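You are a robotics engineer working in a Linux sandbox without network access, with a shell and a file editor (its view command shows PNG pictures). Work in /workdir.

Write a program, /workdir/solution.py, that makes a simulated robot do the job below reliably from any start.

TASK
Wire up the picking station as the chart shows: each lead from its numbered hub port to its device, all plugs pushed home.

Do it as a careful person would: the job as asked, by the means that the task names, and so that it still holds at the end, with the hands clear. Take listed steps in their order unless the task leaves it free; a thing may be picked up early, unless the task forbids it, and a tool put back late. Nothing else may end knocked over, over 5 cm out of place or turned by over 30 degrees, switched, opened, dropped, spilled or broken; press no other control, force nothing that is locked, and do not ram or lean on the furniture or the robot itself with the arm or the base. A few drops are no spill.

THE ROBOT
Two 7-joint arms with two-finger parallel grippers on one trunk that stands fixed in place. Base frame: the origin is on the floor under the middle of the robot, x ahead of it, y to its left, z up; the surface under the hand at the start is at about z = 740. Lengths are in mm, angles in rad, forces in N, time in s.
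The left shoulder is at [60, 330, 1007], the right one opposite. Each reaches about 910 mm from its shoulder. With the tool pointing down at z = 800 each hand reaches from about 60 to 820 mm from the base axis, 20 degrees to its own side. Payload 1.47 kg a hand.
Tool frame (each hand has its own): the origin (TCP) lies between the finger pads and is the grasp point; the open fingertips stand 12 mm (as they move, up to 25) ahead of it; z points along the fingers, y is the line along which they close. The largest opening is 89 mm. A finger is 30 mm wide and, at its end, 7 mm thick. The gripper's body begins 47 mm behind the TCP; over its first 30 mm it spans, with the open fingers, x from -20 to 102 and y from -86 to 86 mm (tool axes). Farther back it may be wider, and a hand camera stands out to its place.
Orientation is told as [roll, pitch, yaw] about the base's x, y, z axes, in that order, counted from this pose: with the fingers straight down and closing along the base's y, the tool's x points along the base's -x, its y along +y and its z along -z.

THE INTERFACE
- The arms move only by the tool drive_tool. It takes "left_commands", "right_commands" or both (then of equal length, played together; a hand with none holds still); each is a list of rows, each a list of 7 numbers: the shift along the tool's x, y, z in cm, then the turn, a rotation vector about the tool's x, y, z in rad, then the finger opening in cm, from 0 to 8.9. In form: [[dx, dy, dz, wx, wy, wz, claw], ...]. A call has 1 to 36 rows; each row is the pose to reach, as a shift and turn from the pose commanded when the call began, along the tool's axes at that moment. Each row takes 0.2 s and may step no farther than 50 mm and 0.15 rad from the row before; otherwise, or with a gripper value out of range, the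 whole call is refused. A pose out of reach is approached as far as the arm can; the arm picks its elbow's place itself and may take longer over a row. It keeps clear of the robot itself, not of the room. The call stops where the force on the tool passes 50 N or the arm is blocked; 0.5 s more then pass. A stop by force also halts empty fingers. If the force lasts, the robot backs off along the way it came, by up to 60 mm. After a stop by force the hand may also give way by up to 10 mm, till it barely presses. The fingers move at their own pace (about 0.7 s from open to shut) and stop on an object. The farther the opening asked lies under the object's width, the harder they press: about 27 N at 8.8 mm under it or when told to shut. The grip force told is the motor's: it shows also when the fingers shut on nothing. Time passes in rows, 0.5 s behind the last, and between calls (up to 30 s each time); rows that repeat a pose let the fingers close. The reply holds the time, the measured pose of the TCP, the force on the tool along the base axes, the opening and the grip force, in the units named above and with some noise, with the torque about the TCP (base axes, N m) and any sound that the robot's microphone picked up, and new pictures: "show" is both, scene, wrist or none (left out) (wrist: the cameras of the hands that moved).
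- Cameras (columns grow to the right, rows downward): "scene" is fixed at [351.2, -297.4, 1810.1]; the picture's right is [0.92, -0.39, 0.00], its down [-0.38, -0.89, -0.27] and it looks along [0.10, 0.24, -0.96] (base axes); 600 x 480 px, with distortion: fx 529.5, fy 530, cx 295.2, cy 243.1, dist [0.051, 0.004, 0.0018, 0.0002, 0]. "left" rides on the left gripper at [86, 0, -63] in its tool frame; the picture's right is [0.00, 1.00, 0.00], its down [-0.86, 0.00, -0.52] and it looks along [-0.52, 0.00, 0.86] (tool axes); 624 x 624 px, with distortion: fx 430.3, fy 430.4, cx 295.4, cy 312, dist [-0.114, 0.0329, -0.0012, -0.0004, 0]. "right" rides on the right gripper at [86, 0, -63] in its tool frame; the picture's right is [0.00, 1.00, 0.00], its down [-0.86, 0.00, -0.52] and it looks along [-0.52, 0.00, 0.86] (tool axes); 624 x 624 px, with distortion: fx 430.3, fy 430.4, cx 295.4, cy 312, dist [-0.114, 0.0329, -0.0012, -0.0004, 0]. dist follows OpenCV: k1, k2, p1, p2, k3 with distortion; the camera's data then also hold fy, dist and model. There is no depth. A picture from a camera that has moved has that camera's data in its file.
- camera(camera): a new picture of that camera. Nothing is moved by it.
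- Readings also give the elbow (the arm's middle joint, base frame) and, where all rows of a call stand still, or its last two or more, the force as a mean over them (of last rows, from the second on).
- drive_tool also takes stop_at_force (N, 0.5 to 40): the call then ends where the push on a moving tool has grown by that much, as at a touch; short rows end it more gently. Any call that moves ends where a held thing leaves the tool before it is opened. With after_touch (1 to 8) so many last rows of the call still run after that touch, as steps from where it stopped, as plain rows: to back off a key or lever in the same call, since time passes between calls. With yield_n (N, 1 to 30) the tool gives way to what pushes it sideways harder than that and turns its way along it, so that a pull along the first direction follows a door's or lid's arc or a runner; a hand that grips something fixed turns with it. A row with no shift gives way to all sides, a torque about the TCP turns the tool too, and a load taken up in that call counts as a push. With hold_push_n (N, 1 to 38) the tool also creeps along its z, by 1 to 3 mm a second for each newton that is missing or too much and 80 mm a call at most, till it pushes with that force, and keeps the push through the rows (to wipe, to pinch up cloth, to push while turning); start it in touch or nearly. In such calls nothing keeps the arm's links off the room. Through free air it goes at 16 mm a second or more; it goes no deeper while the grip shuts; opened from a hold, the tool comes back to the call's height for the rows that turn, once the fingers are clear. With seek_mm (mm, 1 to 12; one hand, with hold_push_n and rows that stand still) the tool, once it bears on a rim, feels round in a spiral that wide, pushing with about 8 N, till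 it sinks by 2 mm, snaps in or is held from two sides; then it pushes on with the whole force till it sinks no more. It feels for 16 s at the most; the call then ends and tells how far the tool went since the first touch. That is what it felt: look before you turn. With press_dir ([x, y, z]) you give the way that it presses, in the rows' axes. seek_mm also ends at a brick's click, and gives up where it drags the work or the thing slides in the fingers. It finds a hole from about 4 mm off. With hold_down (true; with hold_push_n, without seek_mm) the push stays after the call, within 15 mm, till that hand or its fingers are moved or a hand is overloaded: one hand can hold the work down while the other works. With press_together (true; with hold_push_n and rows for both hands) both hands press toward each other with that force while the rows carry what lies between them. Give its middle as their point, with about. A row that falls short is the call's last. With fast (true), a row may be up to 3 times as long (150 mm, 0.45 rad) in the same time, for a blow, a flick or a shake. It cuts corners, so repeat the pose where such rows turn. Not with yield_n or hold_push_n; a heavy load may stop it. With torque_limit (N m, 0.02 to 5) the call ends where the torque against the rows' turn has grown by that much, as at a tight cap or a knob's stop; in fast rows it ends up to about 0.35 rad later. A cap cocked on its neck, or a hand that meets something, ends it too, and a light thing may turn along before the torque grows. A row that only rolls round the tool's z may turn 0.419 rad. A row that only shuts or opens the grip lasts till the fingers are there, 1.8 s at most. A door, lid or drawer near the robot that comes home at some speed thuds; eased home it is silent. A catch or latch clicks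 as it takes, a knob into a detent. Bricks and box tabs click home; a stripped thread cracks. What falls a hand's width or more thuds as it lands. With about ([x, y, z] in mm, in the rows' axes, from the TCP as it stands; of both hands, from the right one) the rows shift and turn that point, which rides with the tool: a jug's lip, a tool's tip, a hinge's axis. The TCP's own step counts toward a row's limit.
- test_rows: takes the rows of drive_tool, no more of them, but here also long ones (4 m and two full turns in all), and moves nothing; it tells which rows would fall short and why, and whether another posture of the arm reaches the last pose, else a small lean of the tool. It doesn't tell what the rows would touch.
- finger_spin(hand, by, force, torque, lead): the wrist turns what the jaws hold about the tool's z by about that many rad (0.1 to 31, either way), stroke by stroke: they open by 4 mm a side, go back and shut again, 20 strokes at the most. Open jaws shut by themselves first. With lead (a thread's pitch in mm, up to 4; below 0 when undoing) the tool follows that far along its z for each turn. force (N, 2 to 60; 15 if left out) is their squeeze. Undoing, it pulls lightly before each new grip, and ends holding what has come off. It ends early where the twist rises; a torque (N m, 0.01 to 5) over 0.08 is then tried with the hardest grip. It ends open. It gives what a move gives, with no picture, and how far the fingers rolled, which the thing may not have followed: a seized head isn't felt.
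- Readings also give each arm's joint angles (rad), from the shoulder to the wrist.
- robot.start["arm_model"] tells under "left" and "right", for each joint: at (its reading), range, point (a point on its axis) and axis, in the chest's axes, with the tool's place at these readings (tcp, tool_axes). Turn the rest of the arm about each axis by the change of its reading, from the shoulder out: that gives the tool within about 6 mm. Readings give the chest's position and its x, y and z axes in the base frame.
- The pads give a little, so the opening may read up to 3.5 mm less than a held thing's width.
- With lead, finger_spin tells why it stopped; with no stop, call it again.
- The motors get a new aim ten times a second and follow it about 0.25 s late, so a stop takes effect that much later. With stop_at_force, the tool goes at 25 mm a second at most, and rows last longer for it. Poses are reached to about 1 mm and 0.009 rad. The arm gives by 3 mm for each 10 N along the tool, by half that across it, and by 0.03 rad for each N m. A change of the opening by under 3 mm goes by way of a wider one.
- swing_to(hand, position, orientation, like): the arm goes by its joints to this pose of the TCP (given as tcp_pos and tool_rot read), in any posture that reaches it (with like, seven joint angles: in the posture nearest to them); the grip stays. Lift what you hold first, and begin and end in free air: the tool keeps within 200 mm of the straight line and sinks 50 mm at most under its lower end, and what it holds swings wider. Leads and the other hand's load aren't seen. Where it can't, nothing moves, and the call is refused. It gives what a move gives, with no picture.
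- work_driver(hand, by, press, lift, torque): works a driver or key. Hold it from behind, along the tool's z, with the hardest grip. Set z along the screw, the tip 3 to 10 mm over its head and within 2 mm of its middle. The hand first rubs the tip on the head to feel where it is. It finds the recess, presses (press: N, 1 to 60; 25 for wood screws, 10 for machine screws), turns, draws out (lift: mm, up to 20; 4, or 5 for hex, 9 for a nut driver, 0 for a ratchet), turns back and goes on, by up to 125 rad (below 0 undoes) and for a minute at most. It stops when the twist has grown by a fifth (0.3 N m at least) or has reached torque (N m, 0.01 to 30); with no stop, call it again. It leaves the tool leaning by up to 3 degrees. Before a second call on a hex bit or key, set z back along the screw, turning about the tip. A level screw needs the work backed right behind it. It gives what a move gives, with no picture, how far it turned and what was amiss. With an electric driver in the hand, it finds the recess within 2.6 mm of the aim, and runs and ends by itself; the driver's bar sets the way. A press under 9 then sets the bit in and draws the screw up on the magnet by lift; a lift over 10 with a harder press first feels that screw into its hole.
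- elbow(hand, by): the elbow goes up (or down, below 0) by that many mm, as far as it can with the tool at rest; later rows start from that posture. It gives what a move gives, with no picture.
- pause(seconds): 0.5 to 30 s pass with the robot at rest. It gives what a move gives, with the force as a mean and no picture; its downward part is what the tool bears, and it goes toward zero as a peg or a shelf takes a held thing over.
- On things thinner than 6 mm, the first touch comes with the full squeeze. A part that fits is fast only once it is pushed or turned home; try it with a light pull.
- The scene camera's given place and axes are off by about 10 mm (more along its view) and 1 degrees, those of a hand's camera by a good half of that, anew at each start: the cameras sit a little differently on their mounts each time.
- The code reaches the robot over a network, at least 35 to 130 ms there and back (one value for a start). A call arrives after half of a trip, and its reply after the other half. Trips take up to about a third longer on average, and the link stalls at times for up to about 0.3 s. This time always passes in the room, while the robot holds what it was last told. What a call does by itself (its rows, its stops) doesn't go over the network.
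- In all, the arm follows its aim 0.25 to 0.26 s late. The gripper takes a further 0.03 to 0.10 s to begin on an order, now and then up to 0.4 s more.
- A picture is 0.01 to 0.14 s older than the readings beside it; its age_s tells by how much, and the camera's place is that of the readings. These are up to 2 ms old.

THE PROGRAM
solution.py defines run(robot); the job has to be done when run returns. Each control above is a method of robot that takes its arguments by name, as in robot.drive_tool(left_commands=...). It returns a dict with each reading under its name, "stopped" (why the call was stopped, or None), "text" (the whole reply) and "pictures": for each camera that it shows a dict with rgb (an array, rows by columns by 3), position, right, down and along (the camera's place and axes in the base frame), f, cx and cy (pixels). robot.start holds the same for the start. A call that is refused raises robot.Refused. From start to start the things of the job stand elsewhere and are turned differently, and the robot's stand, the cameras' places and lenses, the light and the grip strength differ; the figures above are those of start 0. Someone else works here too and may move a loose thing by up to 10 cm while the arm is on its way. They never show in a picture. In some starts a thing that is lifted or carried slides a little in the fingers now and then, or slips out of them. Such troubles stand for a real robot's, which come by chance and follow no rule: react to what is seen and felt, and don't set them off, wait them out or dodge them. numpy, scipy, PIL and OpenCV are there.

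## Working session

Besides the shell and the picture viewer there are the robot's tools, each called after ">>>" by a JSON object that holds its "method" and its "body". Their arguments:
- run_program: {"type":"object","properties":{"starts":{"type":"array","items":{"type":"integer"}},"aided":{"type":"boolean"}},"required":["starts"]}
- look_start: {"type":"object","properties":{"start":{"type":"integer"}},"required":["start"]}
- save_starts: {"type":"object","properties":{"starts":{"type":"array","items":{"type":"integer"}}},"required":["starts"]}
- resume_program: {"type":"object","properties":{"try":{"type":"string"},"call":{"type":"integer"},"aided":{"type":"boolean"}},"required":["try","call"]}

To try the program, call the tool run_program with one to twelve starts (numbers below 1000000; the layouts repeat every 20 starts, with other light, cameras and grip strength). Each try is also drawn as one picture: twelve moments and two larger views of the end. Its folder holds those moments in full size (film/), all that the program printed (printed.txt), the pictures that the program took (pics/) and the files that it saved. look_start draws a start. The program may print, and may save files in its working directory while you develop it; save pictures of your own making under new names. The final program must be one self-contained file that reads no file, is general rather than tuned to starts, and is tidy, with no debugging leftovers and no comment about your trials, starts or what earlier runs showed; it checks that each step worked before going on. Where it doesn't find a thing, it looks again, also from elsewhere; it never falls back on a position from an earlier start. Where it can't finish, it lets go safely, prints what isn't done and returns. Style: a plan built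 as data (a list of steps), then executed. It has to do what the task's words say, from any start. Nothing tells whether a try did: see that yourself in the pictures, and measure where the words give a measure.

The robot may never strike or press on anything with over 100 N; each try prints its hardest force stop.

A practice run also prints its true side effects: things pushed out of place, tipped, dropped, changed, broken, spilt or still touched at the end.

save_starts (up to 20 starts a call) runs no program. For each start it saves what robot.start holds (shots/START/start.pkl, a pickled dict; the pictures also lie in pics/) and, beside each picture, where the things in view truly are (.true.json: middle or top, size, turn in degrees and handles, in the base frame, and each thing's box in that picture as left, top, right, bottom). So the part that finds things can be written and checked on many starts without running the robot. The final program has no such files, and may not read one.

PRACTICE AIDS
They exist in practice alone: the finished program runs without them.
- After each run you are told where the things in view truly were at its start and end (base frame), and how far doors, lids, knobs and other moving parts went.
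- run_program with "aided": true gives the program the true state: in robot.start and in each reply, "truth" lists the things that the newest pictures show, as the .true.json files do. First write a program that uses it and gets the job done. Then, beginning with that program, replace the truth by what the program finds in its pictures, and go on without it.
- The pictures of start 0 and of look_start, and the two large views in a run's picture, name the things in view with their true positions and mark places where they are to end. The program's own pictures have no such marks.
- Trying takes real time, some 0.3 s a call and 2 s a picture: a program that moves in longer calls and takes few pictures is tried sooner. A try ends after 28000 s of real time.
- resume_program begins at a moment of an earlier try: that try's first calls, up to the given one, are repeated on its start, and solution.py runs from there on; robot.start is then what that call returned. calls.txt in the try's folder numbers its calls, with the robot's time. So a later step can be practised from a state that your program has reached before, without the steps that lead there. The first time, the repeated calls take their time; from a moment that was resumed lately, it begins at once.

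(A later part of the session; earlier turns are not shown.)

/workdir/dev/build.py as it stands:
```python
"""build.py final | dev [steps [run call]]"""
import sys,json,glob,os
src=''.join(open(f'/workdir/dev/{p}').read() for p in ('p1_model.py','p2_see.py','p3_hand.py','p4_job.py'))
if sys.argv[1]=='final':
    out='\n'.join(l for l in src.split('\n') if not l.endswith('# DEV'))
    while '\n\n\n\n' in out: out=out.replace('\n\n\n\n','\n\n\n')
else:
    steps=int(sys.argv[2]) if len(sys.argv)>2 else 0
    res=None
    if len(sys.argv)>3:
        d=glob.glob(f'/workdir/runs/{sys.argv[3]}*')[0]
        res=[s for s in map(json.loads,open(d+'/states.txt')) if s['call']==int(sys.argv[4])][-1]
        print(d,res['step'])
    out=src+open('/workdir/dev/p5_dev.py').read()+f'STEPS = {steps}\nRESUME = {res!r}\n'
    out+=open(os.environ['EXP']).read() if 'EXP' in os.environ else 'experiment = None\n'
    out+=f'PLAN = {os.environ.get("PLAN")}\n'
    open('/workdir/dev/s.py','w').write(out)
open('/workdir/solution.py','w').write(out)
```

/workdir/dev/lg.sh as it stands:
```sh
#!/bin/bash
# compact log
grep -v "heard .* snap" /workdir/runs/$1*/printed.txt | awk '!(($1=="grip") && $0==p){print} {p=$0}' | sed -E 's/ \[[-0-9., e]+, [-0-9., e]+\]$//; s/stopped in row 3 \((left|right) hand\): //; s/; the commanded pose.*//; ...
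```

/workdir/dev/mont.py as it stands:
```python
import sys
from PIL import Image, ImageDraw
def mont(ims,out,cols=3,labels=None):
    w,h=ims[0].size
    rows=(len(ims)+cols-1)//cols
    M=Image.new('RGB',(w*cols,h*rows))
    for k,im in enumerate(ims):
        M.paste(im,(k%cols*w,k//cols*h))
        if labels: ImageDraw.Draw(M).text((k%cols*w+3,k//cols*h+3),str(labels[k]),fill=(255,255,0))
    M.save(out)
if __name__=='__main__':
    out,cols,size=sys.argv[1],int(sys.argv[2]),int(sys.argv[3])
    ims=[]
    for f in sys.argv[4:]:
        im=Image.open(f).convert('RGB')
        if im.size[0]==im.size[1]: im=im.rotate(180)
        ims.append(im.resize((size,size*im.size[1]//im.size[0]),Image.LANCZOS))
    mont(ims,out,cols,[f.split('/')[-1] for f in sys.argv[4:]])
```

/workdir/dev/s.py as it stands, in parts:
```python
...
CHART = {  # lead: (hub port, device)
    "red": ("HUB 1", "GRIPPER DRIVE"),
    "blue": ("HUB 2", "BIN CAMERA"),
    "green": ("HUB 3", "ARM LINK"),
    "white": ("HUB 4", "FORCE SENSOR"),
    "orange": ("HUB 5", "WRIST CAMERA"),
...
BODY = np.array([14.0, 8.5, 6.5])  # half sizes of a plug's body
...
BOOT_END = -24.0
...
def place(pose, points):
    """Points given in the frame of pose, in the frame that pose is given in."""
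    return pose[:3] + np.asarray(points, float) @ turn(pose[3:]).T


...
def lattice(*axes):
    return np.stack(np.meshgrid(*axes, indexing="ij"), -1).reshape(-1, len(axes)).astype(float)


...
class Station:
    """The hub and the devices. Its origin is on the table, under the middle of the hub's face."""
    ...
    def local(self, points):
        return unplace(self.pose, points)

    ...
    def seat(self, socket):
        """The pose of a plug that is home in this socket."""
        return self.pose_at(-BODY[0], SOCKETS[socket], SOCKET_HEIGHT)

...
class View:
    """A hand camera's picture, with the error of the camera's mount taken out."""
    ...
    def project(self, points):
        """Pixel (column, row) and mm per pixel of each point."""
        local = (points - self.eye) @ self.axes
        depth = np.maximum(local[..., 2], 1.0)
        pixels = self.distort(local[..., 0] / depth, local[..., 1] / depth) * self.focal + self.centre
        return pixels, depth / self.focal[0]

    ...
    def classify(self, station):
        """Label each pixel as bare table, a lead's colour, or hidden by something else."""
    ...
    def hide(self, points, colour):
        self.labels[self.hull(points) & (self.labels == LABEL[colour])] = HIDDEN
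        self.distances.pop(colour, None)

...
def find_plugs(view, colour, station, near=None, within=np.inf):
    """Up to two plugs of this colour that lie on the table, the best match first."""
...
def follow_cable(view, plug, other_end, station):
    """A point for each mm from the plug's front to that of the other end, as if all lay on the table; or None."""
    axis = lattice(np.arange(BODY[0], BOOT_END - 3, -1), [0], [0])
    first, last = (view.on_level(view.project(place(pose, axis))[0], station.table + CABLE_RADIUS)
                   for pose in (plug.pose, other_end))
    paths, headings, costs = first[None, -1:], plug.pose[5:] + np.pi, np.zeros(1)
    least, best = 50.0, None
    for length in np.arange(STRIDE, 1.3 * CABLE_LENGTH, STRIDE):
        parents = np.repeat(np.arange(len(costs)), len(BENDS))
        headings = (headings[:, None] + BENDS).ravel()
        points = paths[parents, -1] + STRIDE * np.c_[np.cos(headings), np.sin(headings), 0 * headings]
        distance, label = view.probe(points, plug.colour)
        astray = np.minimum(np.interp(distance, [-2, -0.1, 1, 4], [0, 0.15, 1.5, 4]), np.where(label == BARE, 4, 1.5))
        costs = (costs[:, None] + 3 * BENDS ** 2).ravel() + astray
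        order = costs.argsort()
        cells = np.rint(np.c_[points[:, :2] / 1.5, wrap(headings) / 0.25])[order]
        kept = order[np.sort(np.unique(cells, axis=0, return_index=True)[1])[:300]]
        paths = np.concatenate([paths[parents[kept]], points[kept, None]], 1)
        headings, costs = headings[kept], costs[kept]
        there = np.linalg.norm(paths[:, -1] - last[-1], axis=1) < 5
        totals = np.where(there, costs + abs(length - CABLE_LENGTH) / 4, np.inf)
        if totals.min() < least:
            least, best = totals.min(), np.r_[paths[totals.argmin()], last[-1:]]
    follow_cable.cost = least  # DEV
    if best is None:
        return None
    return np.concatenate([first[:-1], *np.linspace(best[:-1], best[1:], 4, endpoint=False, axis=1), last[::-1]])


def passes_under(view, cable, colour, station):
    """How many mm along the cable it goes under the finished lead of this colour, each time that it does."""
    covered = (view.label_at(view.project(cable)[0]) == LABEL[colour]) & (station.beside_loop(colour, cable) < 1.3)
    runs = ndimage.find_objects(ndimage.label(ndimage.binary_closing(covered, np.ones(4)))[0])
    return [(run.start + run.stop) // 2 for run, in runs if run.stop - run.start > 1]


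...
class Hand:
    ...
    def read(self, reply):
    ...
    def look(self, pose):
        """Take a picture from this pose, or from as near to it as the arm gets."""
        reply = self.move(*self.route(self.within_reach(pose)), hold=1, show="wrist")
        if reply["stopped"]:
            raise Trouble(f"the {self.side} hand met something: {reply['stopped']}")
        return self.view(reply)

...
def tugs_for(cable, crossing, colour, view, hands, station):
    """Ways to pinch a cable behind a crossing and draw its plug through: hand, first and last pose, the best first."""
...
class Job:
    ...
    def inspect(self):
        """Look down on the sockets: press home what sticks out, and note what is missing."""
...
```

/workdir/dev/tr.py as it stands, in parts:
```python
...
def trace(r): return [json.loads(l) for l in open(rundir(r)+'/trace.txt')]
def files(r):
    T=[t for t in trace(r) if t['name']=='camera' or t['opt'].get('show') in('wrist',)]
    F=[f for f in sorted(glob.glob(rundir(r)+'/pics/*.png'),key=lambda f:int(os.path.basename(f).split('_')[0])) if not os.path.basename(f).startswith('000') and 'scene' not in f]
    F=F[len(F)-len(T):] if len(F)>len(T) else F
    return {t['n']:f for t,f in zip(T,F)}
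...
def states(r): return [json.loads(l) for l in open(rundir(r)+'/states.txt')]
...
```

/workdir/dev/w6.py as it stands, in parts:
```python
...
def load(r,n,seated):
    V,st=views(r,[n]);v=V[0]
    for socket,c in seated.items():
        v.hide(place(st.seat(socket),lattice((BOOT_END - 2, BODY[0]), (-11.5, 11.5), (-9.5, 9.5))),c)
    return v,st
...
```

```bash
cd /workdir/dev; cat > exp2.py <<'EOF'
def experiment(job):
    h = job.hands[0]
    h.opening = 27
    job.robot.camera(camera="left")
    job.robot.camera(camera="scene")
    r = job.hands[1]
    print(h.pose, h.force)
    r.look(np.array([380, -120, 900, 0, -0.9, np.pi / 2]) - [0, 0, 0, 0, 0, 0])
EOF
EXP=exp2.py python3 build.py dev 0 023_start105 457
```

```text
/workdir/runs/023_start105 ['make_room', ['red']]
```

>>> {"method": "resume_program", "body": {"try": "023_start105", "call": 476}}

```text
start 105: the program ran to its end; ended at 1087 s after 3 calls; force stops 0; side effects: wr green lead is still touched; picture: runs/024_start105/film.png
truly, at the start (base frame, mm): blue lead middle [365.0, 232.0, 743.0]; blue plug middle [318.0, 119.0, 746.0], turned 169.0 degrees; blue plug middle [361.0, 114.0, 746.0], turned 172.0 degrees; red lead middle [417.0, 298.0, 743.0]; red plug middle [435.0, 179.0, 747.0], turned -162.0 degrees; red plug middle [454.0, 186.0, 746.0], turned -170.0 degrees; green lead middle [323.0, 16.0, 742.0]; green plug middle [313.0, -105.0, 746.0], turned -178.0 degrees; green plug middle [344.0, -104.0, 746.0], turned 174.0 degrees; orange lead middle [422.0, -56.0, 742.0]; orange plug middle [460.0, 59.0, 746.0], turned -29.0 degrees; orange plug middle [498.0, 37.0, 746.0], turned -29.0 degrees; white lead middle [346.0, -362.0, 742.0]; white plug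 middle [293.0, -250.0, 746.0], turned 15.0 degrees; white plug middle [335.0, -239.0, 746.0], turned 15.0 degrees; yellow lead middle [505.0, -426.0, 742.0]
truly, at the end (base frame, mm): blue lead middle [387.0, 272.0, 753.0]; blue plug middle [390.0, 154.0, 747.0], turned -119.0 degrees; blue plug middle [530.0, 335.0, 785.0], turned -89.0 degrees; red lead middle [393.0, 238.0, 746.0]; red plug middle [487.0, 185.0, 746.0], turned -141.0 degrees; red plug middle [319.0, 133.0, 746.0], turned -161.0 degrees; green lead middle [431.0, 97.0, 807.0]; green plug middle [532.0, -26.0, 785.0], turned -94.0 degrees; green plug middle [531.0, 156.0, 786.0], turned -93.0 degrees; orange lead middle [417.0, -187.0, 762.0]; orange plug middle [531.0, -119.0, 785.0], turned -90.0 degrees; orange plug middle [530.0, -254.0, 785.0], turned -91.0 degrees; white lead middle [436.0, -209.0, 769.0]; white plug middle [533.0, -73.0, 785.0], turned -90.0 degrees; white plug middle [533.0, -345.0, 785.0], turned -90.0 degrees; yellow lead middle [438.0, -300.0, 763.0]
[403.5  148.6  853.5    0.     0.18   2.56] [-0.08 -0.35  0.41]
== end () call 460 t 1087.0
Not done: the red lead is not plugged into HUB 1
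Not done: the red lead is not plugged into GRIPPER DRIVE
Not done: the blue lead is not plugged into HUB 2
```

```bash
cd /workdir/dev; ls /workdir/runs/024_start105/pics | tail -8; python3 - <<'EOF'
import glob,os,mont
from PIL import Image
F=sorted(glob.glob('/workdir/runs/024_start105/pics/*.png'),key=lambda f:int(os.path.basename(f).split('_')[0]))[-3:]
print(F)
mont.mont([Image.open(f).convert('RGB').resize((624,624)) for f in F],'/workdir/v/a.png',3,[os.path.basename(f) for f in F])
EOF
```

```text
533_left.json
533_left.png
534_scene.json
534_scene.png
535_right.json
535_right.png
['/workdir/runs/024_start105/pics/533_left.png', '/workdir/runs/024_start105/pics/534_scene.png', '/workdir/runs/024_start105/pics/535_right.png']
```

View /workdir/v/a.png

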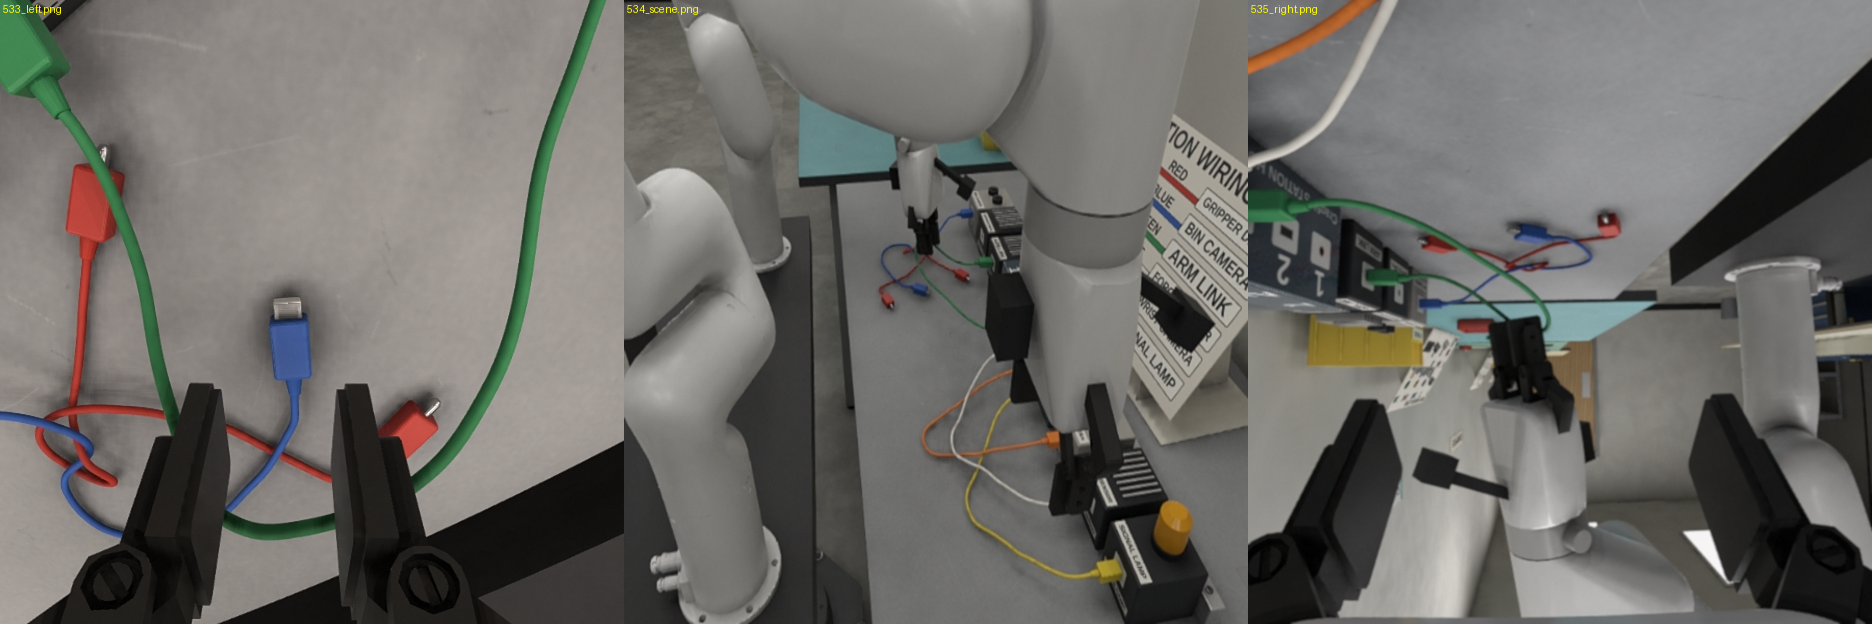

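```bash
cd /workdir/dev; python3 - <<'EOF'
import glob,re
rows=[]
for f in sorted(glob.glob('/workdir/runs/*/printed.txt')):
    run=f.split('/')[-2]
    if run<'013': continue
    L=open(f).read().split('\n')
    for i,l in enumerate(L):
        m=re.match(r'  grip (.*) (left|right) (\w+) (\(.*?\)) (\S+) \[.*\] (\S+) (\S+) (True|False)',l)
        if m and float(m.group(6))>6:
            out='ok'
            for k in L[i+1:i+7]:
                if k.startswith(('  overview','==','  room')): break
                if ' lead:' in k: out=k.split('lead:')[1][:45]
            rows.append((float(m.group(6)),run,m.group(3),m.group(4),out))
for r in sorted(rows): print(r)
EOF
```

```text
(6.01, '013_start25', 'ends', '(0, -9)', 'ok')
(6.75, '013_start30', 'boot', '(-31, 0)', ' the right hand did not get to [542.76 143.4 ')
(7.25, '013_start30', 'boot', '(-31, 0)', ' the right hand did not get to [543.05 143.06')
(7.25, '013_start30', 'boot', '(-31, 0)', 'ok')
(8.0, '013_start30', 'boot', '(-31, 0)', ' the right hand did not get to [542.89 143.11')
(8.0, '013_start30', 'boot', '(-31, 0)', ' the right hand did not get to [543.11 143.01')
(8.08, '013_start25', 'sides', '(-6.5, 0)', 'ok')
(8.22, '023_start112', 'boot', '(-31, 0)', " the fingers shut to 0 mm, not on the plug's ")
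(8.36, '013_start30', 'sides', '(-6.5, 0)', 'ok')
(8.76, '020_start110', 'boot', '(-31, 0)', 'ok')
(8.81, '019_start93', 'sides', '(-6.5, 0)', 'ok')
(8.84, '020_start103', 'ends', '(4, 19.2)', 'ok')
(8.85, '013_start30', 'sides', '(-6.5, 0)', ' the left hand did not get to [559.7  385.19 ')
(9.07, '023_start112', 'boot', '(-31, 0)', " the fingers shut to 0 mm, not on the plug's ")
(9.13, '023_start112', 'sides', '(-6.5, 0)', ' the left hand did not get to [504.45 -76.88 ')
(9.26, '013_start30', 'boot', '(-31, 0)', ' the right hand did not get to [548.97 138.89')
(9.35, '013_start25', 'sides', '(-6.5, 0)', ' the left hand did not get to [502.07 334.25 ')
(9.45, '013_start25', 'sides', '(16, 0)', 'ok')
(10.95, '023_start112', 'boot', '(-31, 0)', " the fingers shut to 0 mm, not on the plug's ")
(11.39, '013_start23', 'sides', '(16, 0)', ' the left hand did not get to [360.9  367.45 ')
(12.4, '023_start112', 'sides', '(8, 0)', ' the left hand did not get to [383.68 -20.47 ')
(12.63, '013_start30', 'boot', '(-31, 0)', ' the left hand did not get to [354.56 185.53 ')
(12.82, '013_start23', 'ends', '(0, -9)', ' the left hand did not get to [386.51 353.39 ')
(12.99, '013_start25', 'sides', '(-6.5, 0)', 'ok')
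(13.07, '013_start25', 'sides', '(-6.5, 0)', " the fingers shut to 19 mm, not on the plug's")
(14.29, '023_start105', 'boot', '(-31, 0)', ' the fingers did not get down beside the plug')
(15.85, '023_start112', 'sides', '(17, 0)', ' the right hand did not get to [371.62 -50.89')
(17.22, '023_start112', 'sides', '(-6.5, 0)', ' the right hand did not get to [505.65 -76.88')
(17.32, '013_start30', 'boot', '(-31, 0)', ' the left hand did not get to [396.22 154.77 ')
(17.4, '013_start23', 'sides', '(16, 0)', ' the left hand did not get to [363.31 365.41 ')
(17.68, '013_start23', 'boot', '(-31, 0)', 'ok')
(17.86, '023_start112', 'sides', '(8, 0)', ' the fingers did not get down beside the plug')
(19.04, '023_start105', 'sides', '(-6.5, 0)', 'ok')
(19.28, '013_start23', 'ends', '(0, -9)', ' the left hand did not get to [385.48 351.85 ')
(19.39, '013_start30', 'boot', '(-31, 0)', " the fingers shut to 0 mm, not on the plug's ")
(19.54, '023_start112', 'sides', '(8, 0)', ' the fingers did not get down beside the plug')
(22.6, '023_start105', 'boot', '(-31, 0)', " the fingers shut to 0 mm, not on the plug's ")
(23.16, '013_start23', 'boot', '(-31, 0)', ' the left hand did not get to [445.8  293.4  ')
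(25.71, '023_start112', 'boot', '(-31, 0)', 'ok')
(27.93, '020_start110', 'boot', '(-31, 0)', ' the left hand did not get to [471.6 134.9 79')
(29.1, '023_start105', 'sides', '(17, 0)', ' the fingers did not get down beside the plug')
(33.54, '019_start86', 'boot', '(-31, 0)', 'ok')
(37.17, '023_start112', 'sides', '(-6.5, 0)', ' the left hand did not get to [507.5  -76.88 ')
(37.46, '023_start105', 'sides', '(17, 0)', ' the fingers did not get down beside the plug')
(45.0, '023_start105', 'boot', '(-31, 0)', 'ok')
(47.94, '023_start105', 'sides', '(17, 0)', ' the fingers did not get down beside the plug')
(53.51, '013_start30', 'boot', '(-31, 0)', 'ok')
(56.63, '023_start112', 'sides', '(-6.5, 0)', ' the left hand did not get to [505.71 -76.88 ')
(62.31, '023_start112', 'sides', '(-6.5, 0)', 'ok')
(335.16, '023_start105', 'ends', '(4, -19.2)', 'ok')
(392.87, '023_start105', 'ends', '(4, -19.2)', " the fingers shut to 0 mm, not on the plug's ")
```

```bash
cd /workdir/dev; bash lg.sh 023_start112 170 | grep -v "^ gripped\|calibration\|^station\|swing" | sed -n 1,110p
```

```text
== measure_station () call 0 t 0.0
 table 740.2 [ 0.3 0.4 -0.5] [ 463.1 -198.7 765.2 0. 0. -1.57]
== make_room ('yellow',) call 27 t 70.4
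 room #30 gr[-166.5, -123.6]h-105m0.16 gr[-221.5, -108.4]h-105m0.24 wh[-207.2, -212.0]h71m0.12 wh[-249.0, -198.9]h70m0.15
== wire ('yellow', ('HUB 6', 'SIGNAL LAMP')) call 30 t 79.6
 overview #31 ye[-78.2, -213.7]h59m0.13 ye[-40.9, -236.9]h57m0.14
 close #34 ye[-40.9, -236.9]h58m0.10 ye[-78.2, -213.5]h58m0.12
 grip SIGNAL LAMP right sides (-6.5, 0) 27.0 [ 492.66 -343.26 771.67 0.2 0.17 -2.14] 2.17 3.57 True
 pushed [ 0.19 -0.7 -0.53 -0.01 -0.01 -0.01] [-0.8 0. -1.1] snap True
 overview #46 ye[-78.8, -213.8]h57m0.14
 close #49 ye[-78.6, -213.8]h56m0.12
 grip HUB 6 right sides (-6.5, 0) 27.0 [ 459.36 -322.37 768.15 0. 0.17 -2.17] 1.38 2.74 True
 pushed [ 0.07 0.17 -0.2 0. -0.01 0. ] [-1.9 -0.6 -0.2] snap True
== wire ('white', ('FORCE SENSOR',)) call 62 t 148.5
 overview #63 wh[-207.6, -211.9]h70m0.08 wh[-249.5, -198.7]h70m0.10
 close #66 wh[-207.2, -211.4]h72m0.06 wh[-249.1, -198.2]h72m0.08
 grip FORCE SENSOR right sides (-6.5, 0) 27.0 [ 334.56 -317.83 767.67 0. 0. -1.88] 0.66 1.99 True
 pushed [ 1.51 0.33 0.1 -0. -0.01 -0. ] [-0.1 0.2 0. ] snap True
== make_room ('orange',) call 77 t 187.6
 room #78 gr[-166.9, -123.1]h-105m0.17 gr[-222.2, -109.2]h-104m0.18 wh[-246.2, -196.3]h90m0.13
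 close #81 gr[-166.9, -123.4]h-103m0.10 gr[-222.3, -110.3]h-102m0.13
 grip ARM LINK right sides (8, 0) 27.0 [ 373.34 -238.7 769.42 0. 0.32 -1.8 ] 2.52 2.52 False
 lay aside at [-236.97 -23.49 6.5 ] -0.0007261439550475497 0
 room #95 gr[-251.7, -73.8]h-66m0.22 gr[-221.8, -101.1]h-94m0.23 wh[-245.6, -196.2]h91m0.16
== wire ('orange', ('HUB 5', 'WRIST CAMERA')) call 95 t 229.9
 overview #97 or[-83.5, 84.7]h67m0.12 or[-162.9, 103.8]h65m0.16
 close #100 or[-83.0, 85.1]h67m0.12
 grip WRIST CAMERA right sides (-6.5, 0) 27.0 [458.37 -21.06 767.67 0. 0. -1.98] 1.43 2.74 True
 pushed [ 0.8 0.24 -0.4 0. -0.01 0. ] [-1.8 1.1 0.7] snap True
 overview #112 or[-162.8, 103.5]h67m0.16
 close #116 or[-162.8, 104.8]h67m0.11
 grip HUB 5 right sides (-6.5, 0) 27.0 [378.6 -1.43 770.47 0. 0. -1.98] 2.07 3.48 True
 pushed [ 1.01 0.9 0.1 0.01 -0.01 0. ] [-0.7 -0.7 0.5] snap True
== make_room ('white',) call 128 t 321.8
 room #129 gr[-241.9, -100.5]h-132m0.21 gr[-239.0, -125.5]h-141m0.22
== wire ('white', ('HUB 4', 'FORCE SENSOR')) call 129 t 323.6
 overview #130 wh[-245.5, -196.1]h91m0.19
 close #133 gr[-238.7, -125.9]h-138m0.26 wh[-245.1, -195.7]h93m0.10
 grip HUB 4 right sides (-6.5, 0) 27.0 [ 303.5 -302.02 769.55 -0.2 0. -1.53] 1.45 2.91 True
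 pushed [ 1.78 0.61 0.29 0.01 -0.01 0. ] [0.1 0.4 0.4] snap True
== wire ('blue', ('BIN CAMERA',)) call 146 t 366.1
 overview #148 bl[-260.1, 214.6]h-129m0.14 bl[-225.6, 187.6]h-130m0.15
 close #151 bl[-224.8, 187.4]h-127m0.11 bl[-259.6, 214.4]h-127m0.12
 followed 151 {'red': [149, 207]} 22.8
 grip BIN CAMERA left sides (-6.5, 0) 27.0 [323.11 92.6 767.67 0. 0. 0.92] 0.93 2.25 True
 pushed [ 0.5 -0.12 -0.1 -0. -0.01 -0. ] [-0.4 -0.8 -0.2] snap True
== make_room ('red',) call 163 t 413.7
 room #164 bl[-253.0, 221.7]h-134m0.14 bl[-240.4, 228.2]h7m0.49 gr[-243.2, -100.7]h-132m0.21 gr[-240.5, -116.0]h-79m0.47
== wire ('red', ('HUB 1', 'GRIPPER DRIVE')) call 164 t 415.6
 overview #165 re[-70.6, 291.1]h-71m0.21 re[-84.3, 278.0]h-68m0.21
 close #168 re[-83.6, 277.9, 8.3]r0.05p0.14h-68m0.20 re[-70.3, 291.7]h-70m0.21
 followed 169 {'blue': [82, 401]} 16.4
 grip GRIPPER DRIVE left boot (-31, 0) 12 [464.56 217.34 768.15 0. -0.17 1.91] 25.71 29.71 False
 lay aside at [-130.29 281.63 6.5 ] 1.4992738560449526 0
 overview #184 re[-78.9, 220.6]h-71m0.13 re[-118.2, 270.1]h17m0.23
 close #187 re[-116.7, 269.8, 9.3]r0.42p0.01h15m0.10 re[-78.3, 220.7]h-70m0.12
 followed 187 {'blue': [201]} 41.4
 grip GRIPPER DRIVE left sides (-6.5, 0) 27.0 [421.22 168.19 770.55 0. -0.01 -2.88] 1.07 2.45 True
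 pushed [-0.24 0.19 -0.12 -0. -0.01 -0. ] [-1.3 0. 1.9] snap True
 overview #199 re[-79.2, 222.6]h-80m0.15
 close #202 re[-78.2, 223.5]h-78m0.12
 followed 202 {'blue': [148, 297]} 13.2
 grip HUB 1 left sides (-6.5, 0) 27.0 [464.44 129.78 767.67 0. 0. 1.79] 1.25 2.89 True
 pushed [-0.76 -0.03 -0.1 -0. 0. 0. ] [-0.4 -0.5 -0.1] snap True
== make_room ('blue',) call 213 t 522.5
 room #214 gr[-244.0, -102.0]h-133m0.34
== wire ('blue', ('HUB 2', 'BIN CAMERA')) call 214 t 524.3
 overview #215 bl[-252.4, 222.5]h-130m0.14
 close #218 bl[-252.0, 222.4]h-128m0.11
 followed 219 {} 41.0
 grip HUB 2 left sides (-6.5, 0) 27.0 [295.94 127.67 767.67 0. 0. 0.92] 0.78 2.51 True
 pushed [ 1.48 0.14 0.1 -0.01 -0.01 -0. ] [-1.4 0.6 0. ] snap True
== make_room ('green',) call 230 t 573.3
 room #231 
== wire ('green', ('HUB 3', 'ARM LINK')) call 231 t 575.0
 overview #235 gr[-241.7, -101.0]h-133m0.22 gr[-239.1, -125.9]h-141m0.22
 close #238 gr[-239.6, -126.3]h-139m0.15 gr[-242.7, -101.2]h-132m0.16
 followed 239 None 50.0
 grip HUB 3 right boot (-31, 0) 12 [ 319.15 -180.6 768.15 0. 0.17 -2.3 ] 2.62 6.62 False
green lead: the fingers did not get down beside the plug
 overview #246 gr[-243.0, -103.3]h-130m0.18 gr[-238.8, -126.3]h-141m0.21
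 close #249 gr[-239.5, -126.6]h-140m0.16 gr[-242.7, -101.9]h-130m0.18
 followed 250 None 50.0
 grip HUB 3 left boot (-31, 0) 12 [ 318.61 -180.84 768.15 0. -0.17 0.87] 5.19 9.19 False
green lead: the fingers did not get down beside the plug
 overview #259 gr[-242.7, -102.8]h-130m0.20 gr[-238.8, -126.3]h-140m0.21
 close #262 gr[-239.2, -126.8]h-140m0.14 gr[-242.6, -102.0]h-129m0.16
 followed 263 None 50.0
 grip HUB 3 left boot (-31, 0) 12 [ 311.45 -180.79 771.4 0.2 0.32 -2.25] 5.3 9.78 False
green lead: the fingers did not get down beside the plug
 overview #272 gr[-241.8, -102.6]h-128m0.19 gr[-238.7, -126.2]h-140m0.22
 close #275 gr[-239.0, -127.0]h-141m0.15 gr[-241.9, -102.2]h-128m0.16
 followed 275 {} 49.9
 grip HUB 3 right boot (-31, 0) 12 [ 321.09 -177.65 766.17 0. 0. -2.24] 3.62 9.19 False
 lay aside at [-231.89 -52.15 6.5 ] 4.045573134076945 0
 overview #287 gr[-239.5, -49.4]h-144m0.15 gr[-239.3, -126.4]h-143m0.17
 close #290 gr[-239.1, -127.3]h-140m0.13 gr[-238.9, -49.8]h-143m0.29
 followed 290 {} 36.4
 grip ARM LINK right sides (-6.5, 0) 27.0 [ 309.69 -222.99 767.67 0. 0. -2.45] 1.27 3.17 True
 pushed [ 2.22 0.61 0.5 -0. 0.01 0. ] [-15.16 -6.86 5.84] snap False
 give way [-2.6 0.9 1.4]
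 overview #304 
 overview #305 
 overview #306 gr[-60.5, 149.7]h48m0.36
 overview #307 
 overview #309 gr[-60.0, 149.8]h72m0.21
 close #312 gr[-59.0, 149.6]h73m0.16
 followed 312 {'orange': [185]} 31.8
 grip HUB 3 left sides (8, 0) 27.0 [483.72 62.97 771.67 0.2 -0.17 -1.88] 3.88 9.38 False
 lay aside at [-148.96 69.51 6.5 ] 1.265746947772924 0
```

```bash
cd /workdir/dev; python3 tr.py pics 023_start112 620 78 95 129 235 287 309
```

```text
(no output)
```

View /workdir/v/a.png

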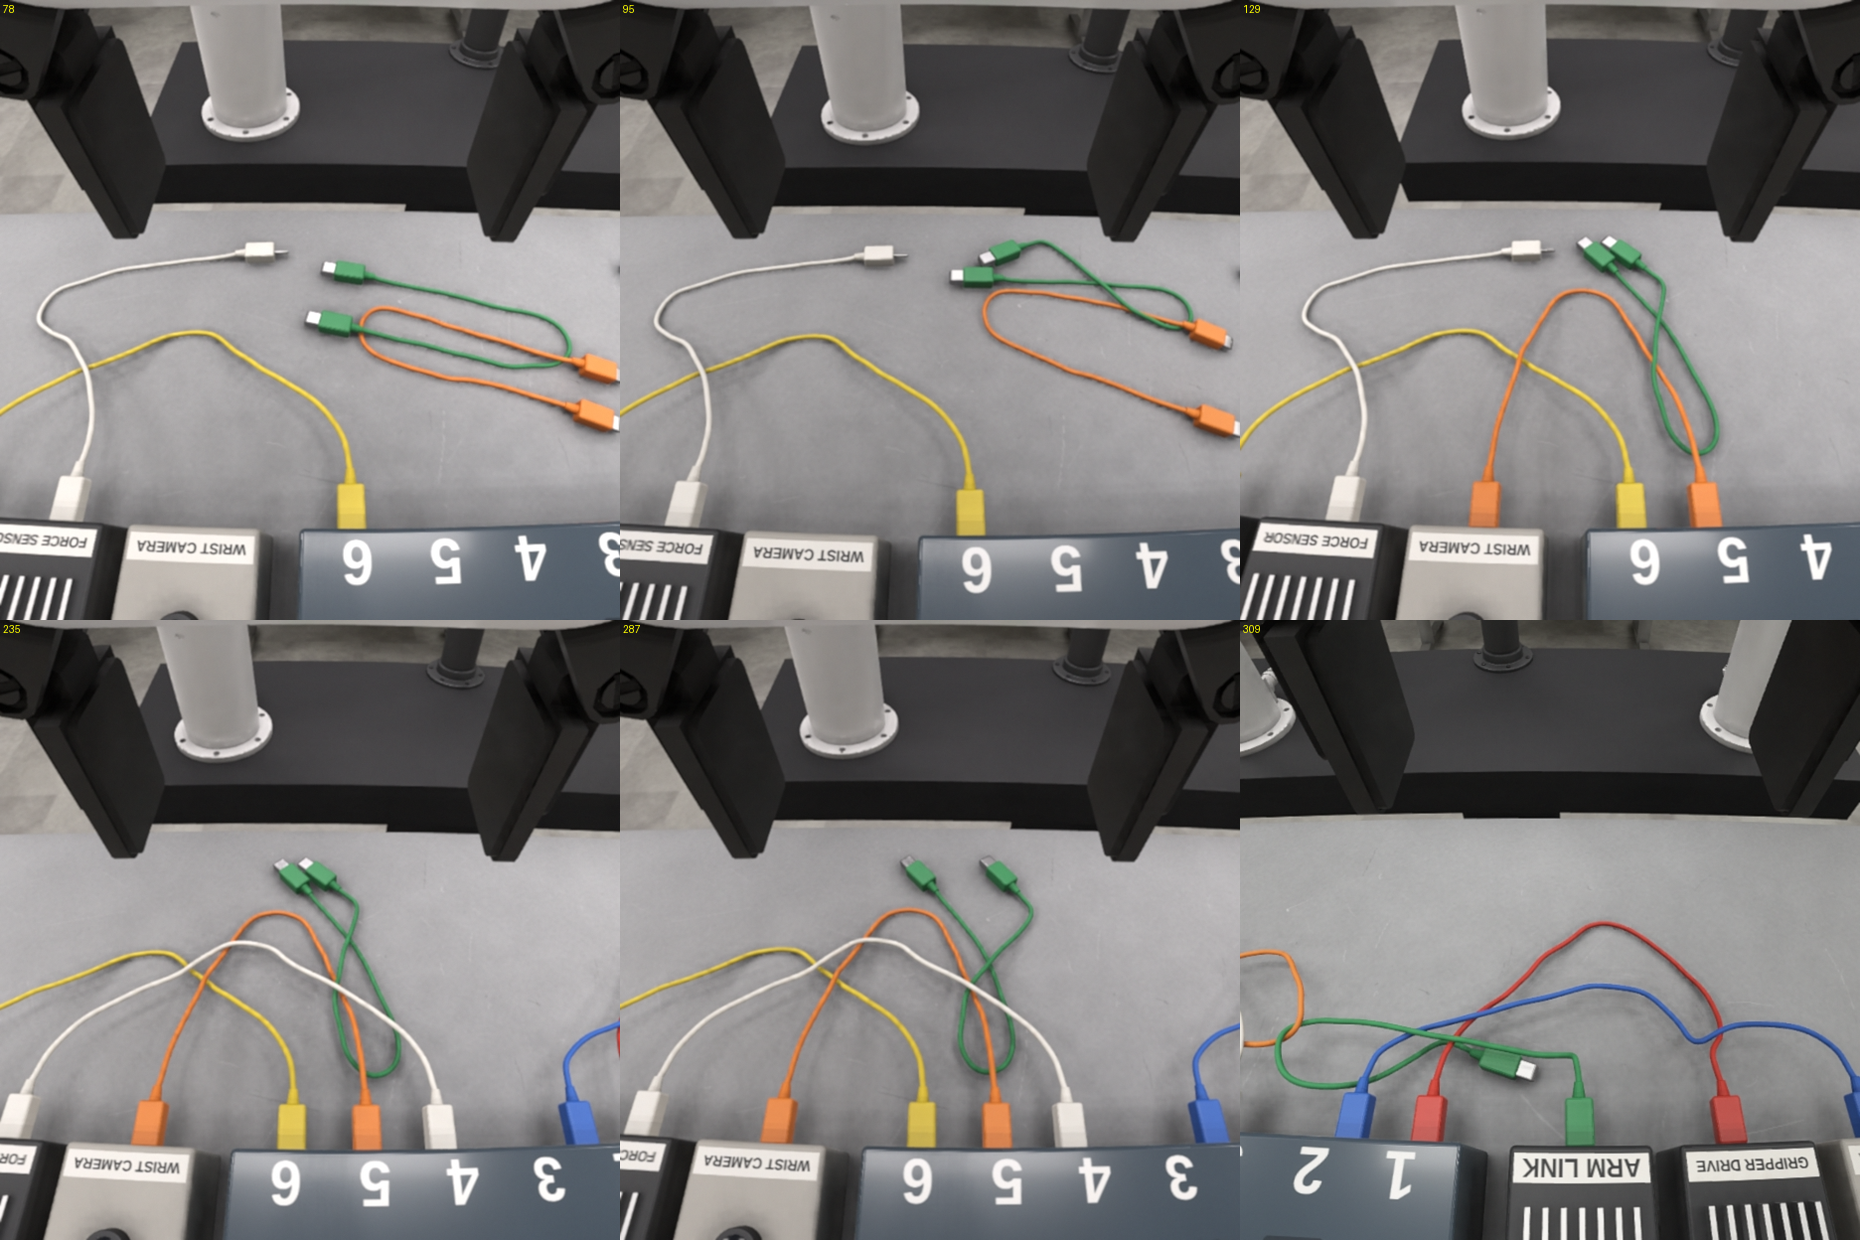

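```bash
cd /workdir/dev; cat base.py; cat w10.py | head -50
```

```text
import numpy as np, cv2, pickle, time
from scipy.spatial.transform import Rotation as Rot
R0=np.diag([-1.,1.,-1.])
def rot(roll=0,pitch=0,yaw=0): return Rot.from_euler('xyz',[roll,pitch,yaw]).as_matrix()@R0
def wrap(a): return (a+np.pi)%(2*np.pi)-np.pi
LOG=[]
class Arm:
    def __init__(s,robot,side):
        s.r=robot;s.side=side;s.sg=1 if side=='left' else -1;s.read(robot.start);s.claw=min(s.width,89)
    def read(s,rep):
        s.rep=rep
        s.p=np.array(rep[s.side+'_tcp_pos']);s.e=np.array(rep[s.side+'_tool_rot']);s.R=rot(*s.e);s.width=rep[s.side+'_width'];s.force=np.array(rep.get(s.side+'_mean force',rep[s.side+'_force']))
        s.e[2]=s.sg*(wrap(s.sg*s.e[2]-2.3)+2.3)
    def rows(s,rows,show='none',**kw):
        rep=s.r.drive_tool(**{s.side+'_commands':[[float(x) for x in r] for r in rows]},show=show,**kw)
        s.read(rep);LOG.append(rep)
        if rep['stopped']: print('STOP',rep['stopped'])
        if 'reach' in rep['text']: print([l for l in rep['text'].split('\n') if 'reach' in l])
        return rep
    def go(s,p=None,yaw=None,pitch=0,roll=0,claw=None,step=40,hold=0,show='none',**kw):
        p=s.p if p is None else np.array(p,float);e=np.array([roll,pitch,s.e[2] if yaw is None else yaw])
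        if abs(e[2]-s.e[2])>2.8:
            s.go((p+s.p)/2,(e[2]+s.e[2])/2,pitch,roll,claw,step)
        s.claw=s.claw if claw is None else claw
        d=s.R.T@(p-s.p);e0=s.e.copy()
        n=int(max(1,np.ceil(np.linalg.norm(d)/step),np.ceil(np.linalg.norm(e-e0)/0.14)))
        rows=[[*(d*k/n/10),*Rot.from_matrix(s.R.T@rot(*(e0+(e-e0)*k/n))).as_rotvec(),s.claw/10] for k in list(range(1,n+1))+[n]*hold]
        return s.rows(rows,show,**kw)
    def by(s,d,claw=None,step=40,hold=0,show='none',**kw):
        s.claw=s.claw if claw is None else claw
        d=s.R.T@np.array(d,float);n=int(max(1,np.ceil(np.linalg.norm(d)/step)))
        return s.rows([[*(d*k/n/10),0,0,0,s.claw/10] for k in list(range(1,n+1))+[n]*hold],show,**kw)
    def say(s,t):
        r=s.rep;print(t,s.p,np.round(s.e,3),'F',s.force,'T',r[s.side+'_wrist_torque'],'w',s.width,r[s.side+'_grasp_force'],{k:v for k,v in r.items() if 'sound' in k or 'hear' in k or 'seek' in k})
def dump(): pickle.dump(LOG,open('log.pkl','wb'))
import pickle,tr,sys,glob,os,io,contextlib
from s import *
class R: start=pickle.load(open('../shots/12/start.pkl','rb')); Refused=Exception
for d in sorted(glob.glob('../runs/01[457]*')):
    r=os.path.basename(d);F=tr.files(r);T={t['n']:t for t in tr.trace(r)}
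    S=[tr.pic(f) for f in sorted(glob.glob(d+'/pics/000_*.png')) if 'scene' not in f]
    ns=sorted(F);it=iter(S+[tr.pic(F[n]) for n in ns[:3]]);k=-2
    for p in it:
        k+=1
        m,st=recognise_station(View(p))
        if m>5.5: break
    ns=ns[max(k,0):][:14]
    shots=[(T[n]['side'],tr.pic(F[n]),dark_holes(tr.pic(F[n])['rgb'])) for n in ns]
    for dx,dy in ((0,0),(12,5),(-12,-5)) if r!='017_start73' else ((0,0),(-6,0),(30,0)):
        job=Job(R);job.station=Station(st.pose[0]+dx,st.pose[1]+dy,740,st.heading);E=[]
        try:
          with contextlib.redirect_stdout(io.StringIO()):
            for chosen,within,lw in ((shots[::7],22,3),(shots,16,10),(shots,8,10)): E.append(round(job.fit_station(chosen,within,leeway=lw),2))
        except Trouble as t: E.append(t)
        print(r,st.pose[:2]+[dx,dy],E,job.station.pose[:3])
```

```bash
cd /workdir/dev; mkdir -p old18; cp p*.py old18/; python3 build.py dev; cat > off.py <<'EOF'
import pickle,tr,sys,glob,os,io,contextlib
from s import *
from PIL import Image
import mont
class R: start=pickle.load(open('../shots/12/start.pkl','rb')); Refused=Exception
def setup(run,n,seated=None):
    S=[s for s in tr.states(run) if s['call']<=n][-1]
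    job=Job(R);job.station=Station(*S['station']);job.seated=dict(S['seated']);job.begun=set(S['begun'])
    if seated: job.seated.update(seated)
    for h,s in zip(job.hands,S['hands']): h.mount=np.array(s['mount'])
    return job
def view_of(job,run,n):
    F=tr.files(run);T={t['n']:t for t in tr.trace(run)}
    h=job.hands[T[n]['side']=='right']
    v=View(tr.pic(F[n]),h.mount).classify(job.station)
    for socket, colour in job.seated.items():
        v.hide(place(job.station.seat(socket), lattice((BOOT_END - 2, BODY[0]), (-11.5, 11.5), (-9.5, 9.5))), colour)
    return v
PAL=np.array([[140,140,140],[30,30,30],[255,0,0],[0,80,255],[0,200,0],[255,255,255],[255,140,0],[255,255,0]],np.uint8)
def draw(v,cable,labels=False,k=2):
    im=cv2.resize(PAL[v.labels] if labels else v.rgb,None,fx=k,fy=k,interpolation=cv2.INTER_NEAREST if labels else cv2.INTER_CUBIC)
    if cable is not None:
        for p in v.project(cable[::4])[0]: cv2.circle(im,tuple(int(a) for a in np.rint(p*k+(k-1)/2)),1,(255,0,255),-1)
    return Image.fromarray(im).rotate(180)
EOF
cat > w11.py <<'EOF'
from off import *
run='023_start112';ims=[]
for n,seated in ((287,None),(309,{'ARM LINK':'green'})):
    job=setup(run,n,seated);v=view_of(job,run,n)
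    P=find_plugs(v,'green',job.station);print(P)
    plug=P[-1] if n==287 else P[0]
    end=P[0].pose if n==287 else job.station.seat('ARM LINK')
    c=follow_cable(v,plug,end,job.station);print(follow_cable.cost,None if c is None else len(c))
    if c is not None:
        print({o:passes_under(v,c,o,job.station) for o in CHART if o!='green'})
        if n==309: print(len(tugs_for(c,185,'green',v,job.hands,job.station)), job.station.local(c[::30]))
    ims.append(draw(v,c,True).crop((300,400,1248,1100)) if n==287 else draw(v,c,True).crop((0,400,948,1100)))
mont.mont(ims,'/workdir/v/a.png',2,[287,309])
EOF
python3 w11.py
```

```text
[Plug(colour='green', pose=array([ 304.29, -149.21,  746.67,    0.  ,    0.  ,    3.78]), misfit=np.float64(0.14896686112309984)), Plug(colour='green', pose=array([ 304.44, -226.21,  746.67,    0.  ,    0.  ,    3.79]), misfit=np.float64(0.16584412555709782))]
36.23856702468488 357
{'red': [], 'blue': [], 'white': [], 'orange': [], 'yellow': []}
[Plug(colour='green', pose=array([483.91,  49.93, 746.67,   0.  ,   0.  ,   1.26]), misfit=np.float64(0.21479970355694186))]
31.45966160359046 517
{'red': [], 'blue': [], 'white': [], 'orange': [239], 'yellow': []}
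285 [[-56.82 162.75   2.  ]
 [-66.06 133.74   2.  ]
 [-75.77 105.94   2.  ]
 [-60.82  80.24   2.  ]
 [-44.85  54.97   2.  ]
 [-39.5   25.51   2.  ]
 [-42.24  -4.08   2.  ]
 [-62.21 -25.2    2.  ]
 [-85.34 -15.95   2.  ]
 [-89.78  13.58   2.  ]
 [-88.5   43.53   2.  ]
 [-84.11  73.21   2.  ]
 [-78.78 102.69   2.  ]
 [-74.16 132.31   2.  ]
 [-66.72 161.35   2.  ]
 [-65.91 191.34   2.  ]
 [-44.03 206.23   2.  ]
 [ -9.29 206.23   2.  ]]
```

View /workdir/v/a.png

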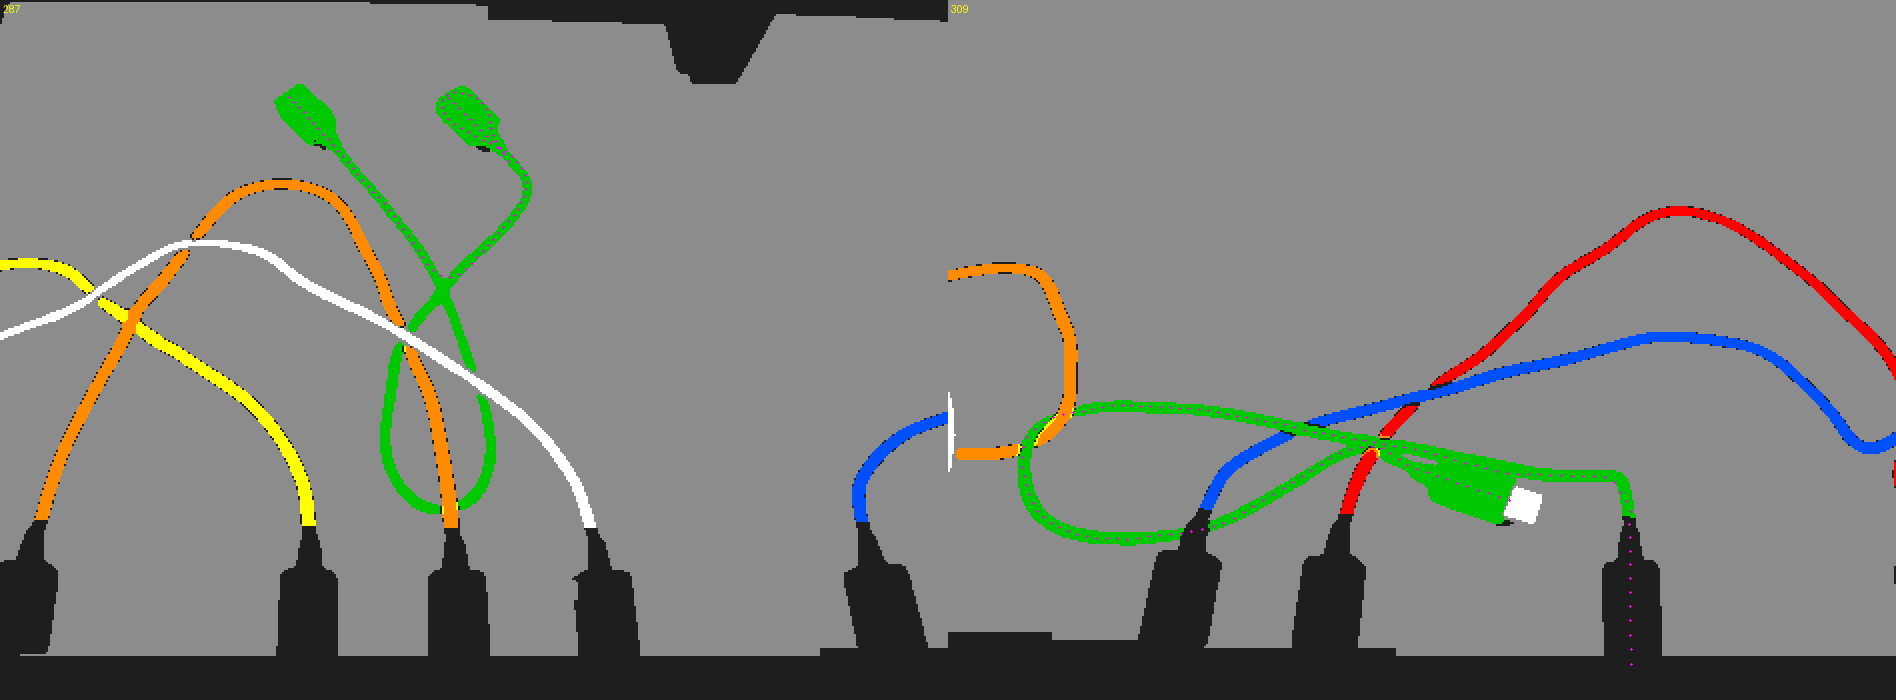

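```bash
cd /workdir/dev; cat > w12.py <<'EOF'
from off import *
import s, inspect
src=inspect.getsource(s.follow_cable).replace("        if totals.min() < least:","        if there.any(): print(length, round(costs[totals.argmin()],1), round(totals.min(),1), 'min', round(costs.min(),1), end=' | '); ALL.append(paths[totals.argmin()])\n        if totals.min() < least:").replace("1.3 * CABLE","1.5 * CABLE")
ALL=[];exec(src)
run='023_start112';ims=[]
for n in (287,235):
    job=setup(run,n);v=view_of(job,run,n)
    P=find_plugs(v,'green',job.station)
    c=follow_cable(v,P[1],P[0].pose,job.station);print()
    c=follow_cable(v,P[0],P[1].pose,job.station);print()
EOF
python3 w12.py
```

```text
160.0 7.3 59.8 min 5.6 | 164.0 6.3 57.8 min 5.6 | 168.0 6.3 56.8 min 5.7 | 172.0 6.6 56.1 min 5.9 | 176.0 7.4 55.9 min 6.1 | 260.0 11.3 38.8 min 11.3 | 264.0 11.3 37.8 min 11.3 | 268.0 11.5 37.0 min 11.5 | 272.0 11.7 36.2 min 11.5 | 276.0 13.2 36.7 min 11.6 | 
164.0 6.6 58.1 min 5.4 | 168.0 6.6 57.1 min 5.5 | 172.0 6.6 56.1 min 5.6 | 176.0 7.1 55.6 min 5.8 | 264.0 12.0 38.5 min 12.0 | 268.0 12.1 37.6 min 12.1 | 272.0 12.1 36.6 min 12.1 | 276.0 13.2 36.7 min 12.2 | 280.0 15.8 38.3 min 12.3 | 
96.0 7.1 75.6 min 1.7 | 100.0 6.4 73.9 min 1.7 | 104.0 6.4 72.9 min 1.8 | 108.0 6.4 71.9 min 1.9 | 236.0 12.1 45.6 min 11.1 | 240.0 12.2 44.7 min 11.6 | 244.0 12.4 43.9 min 11.7 | 248.0 13.1 43.6 min 11.8 | 252.0 13.8 43.3 min 11.8 | 256.0 14.8 43.3 min 11.9 | 476.0 22.2 48.7 min 21.8 | 480.0 22.3 49.8 min 21.8 | 496.0 21.8 53.3 min 21.8 | 500.0 21.9 54.4 min 21.9 | 504.0 21.9 55.4 min 21.9 | 508.0 22.6 57.1 min 22.0 | 
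96.0 6.8 75.3 min 2.1 | 100.0 6.1 73.6 min 2.3 | 104.0 6.1 72.6 min 3.0 | 108.0 6.1 71.6 min 3.1 | 200.0 11.3 53.8 min 9.3 | 204.0 11.2 52.7 min 9.5 | 208.0 11.3 51.8 min 9.8 | 212.0 12.2 51.7 min 10.1 | 
```

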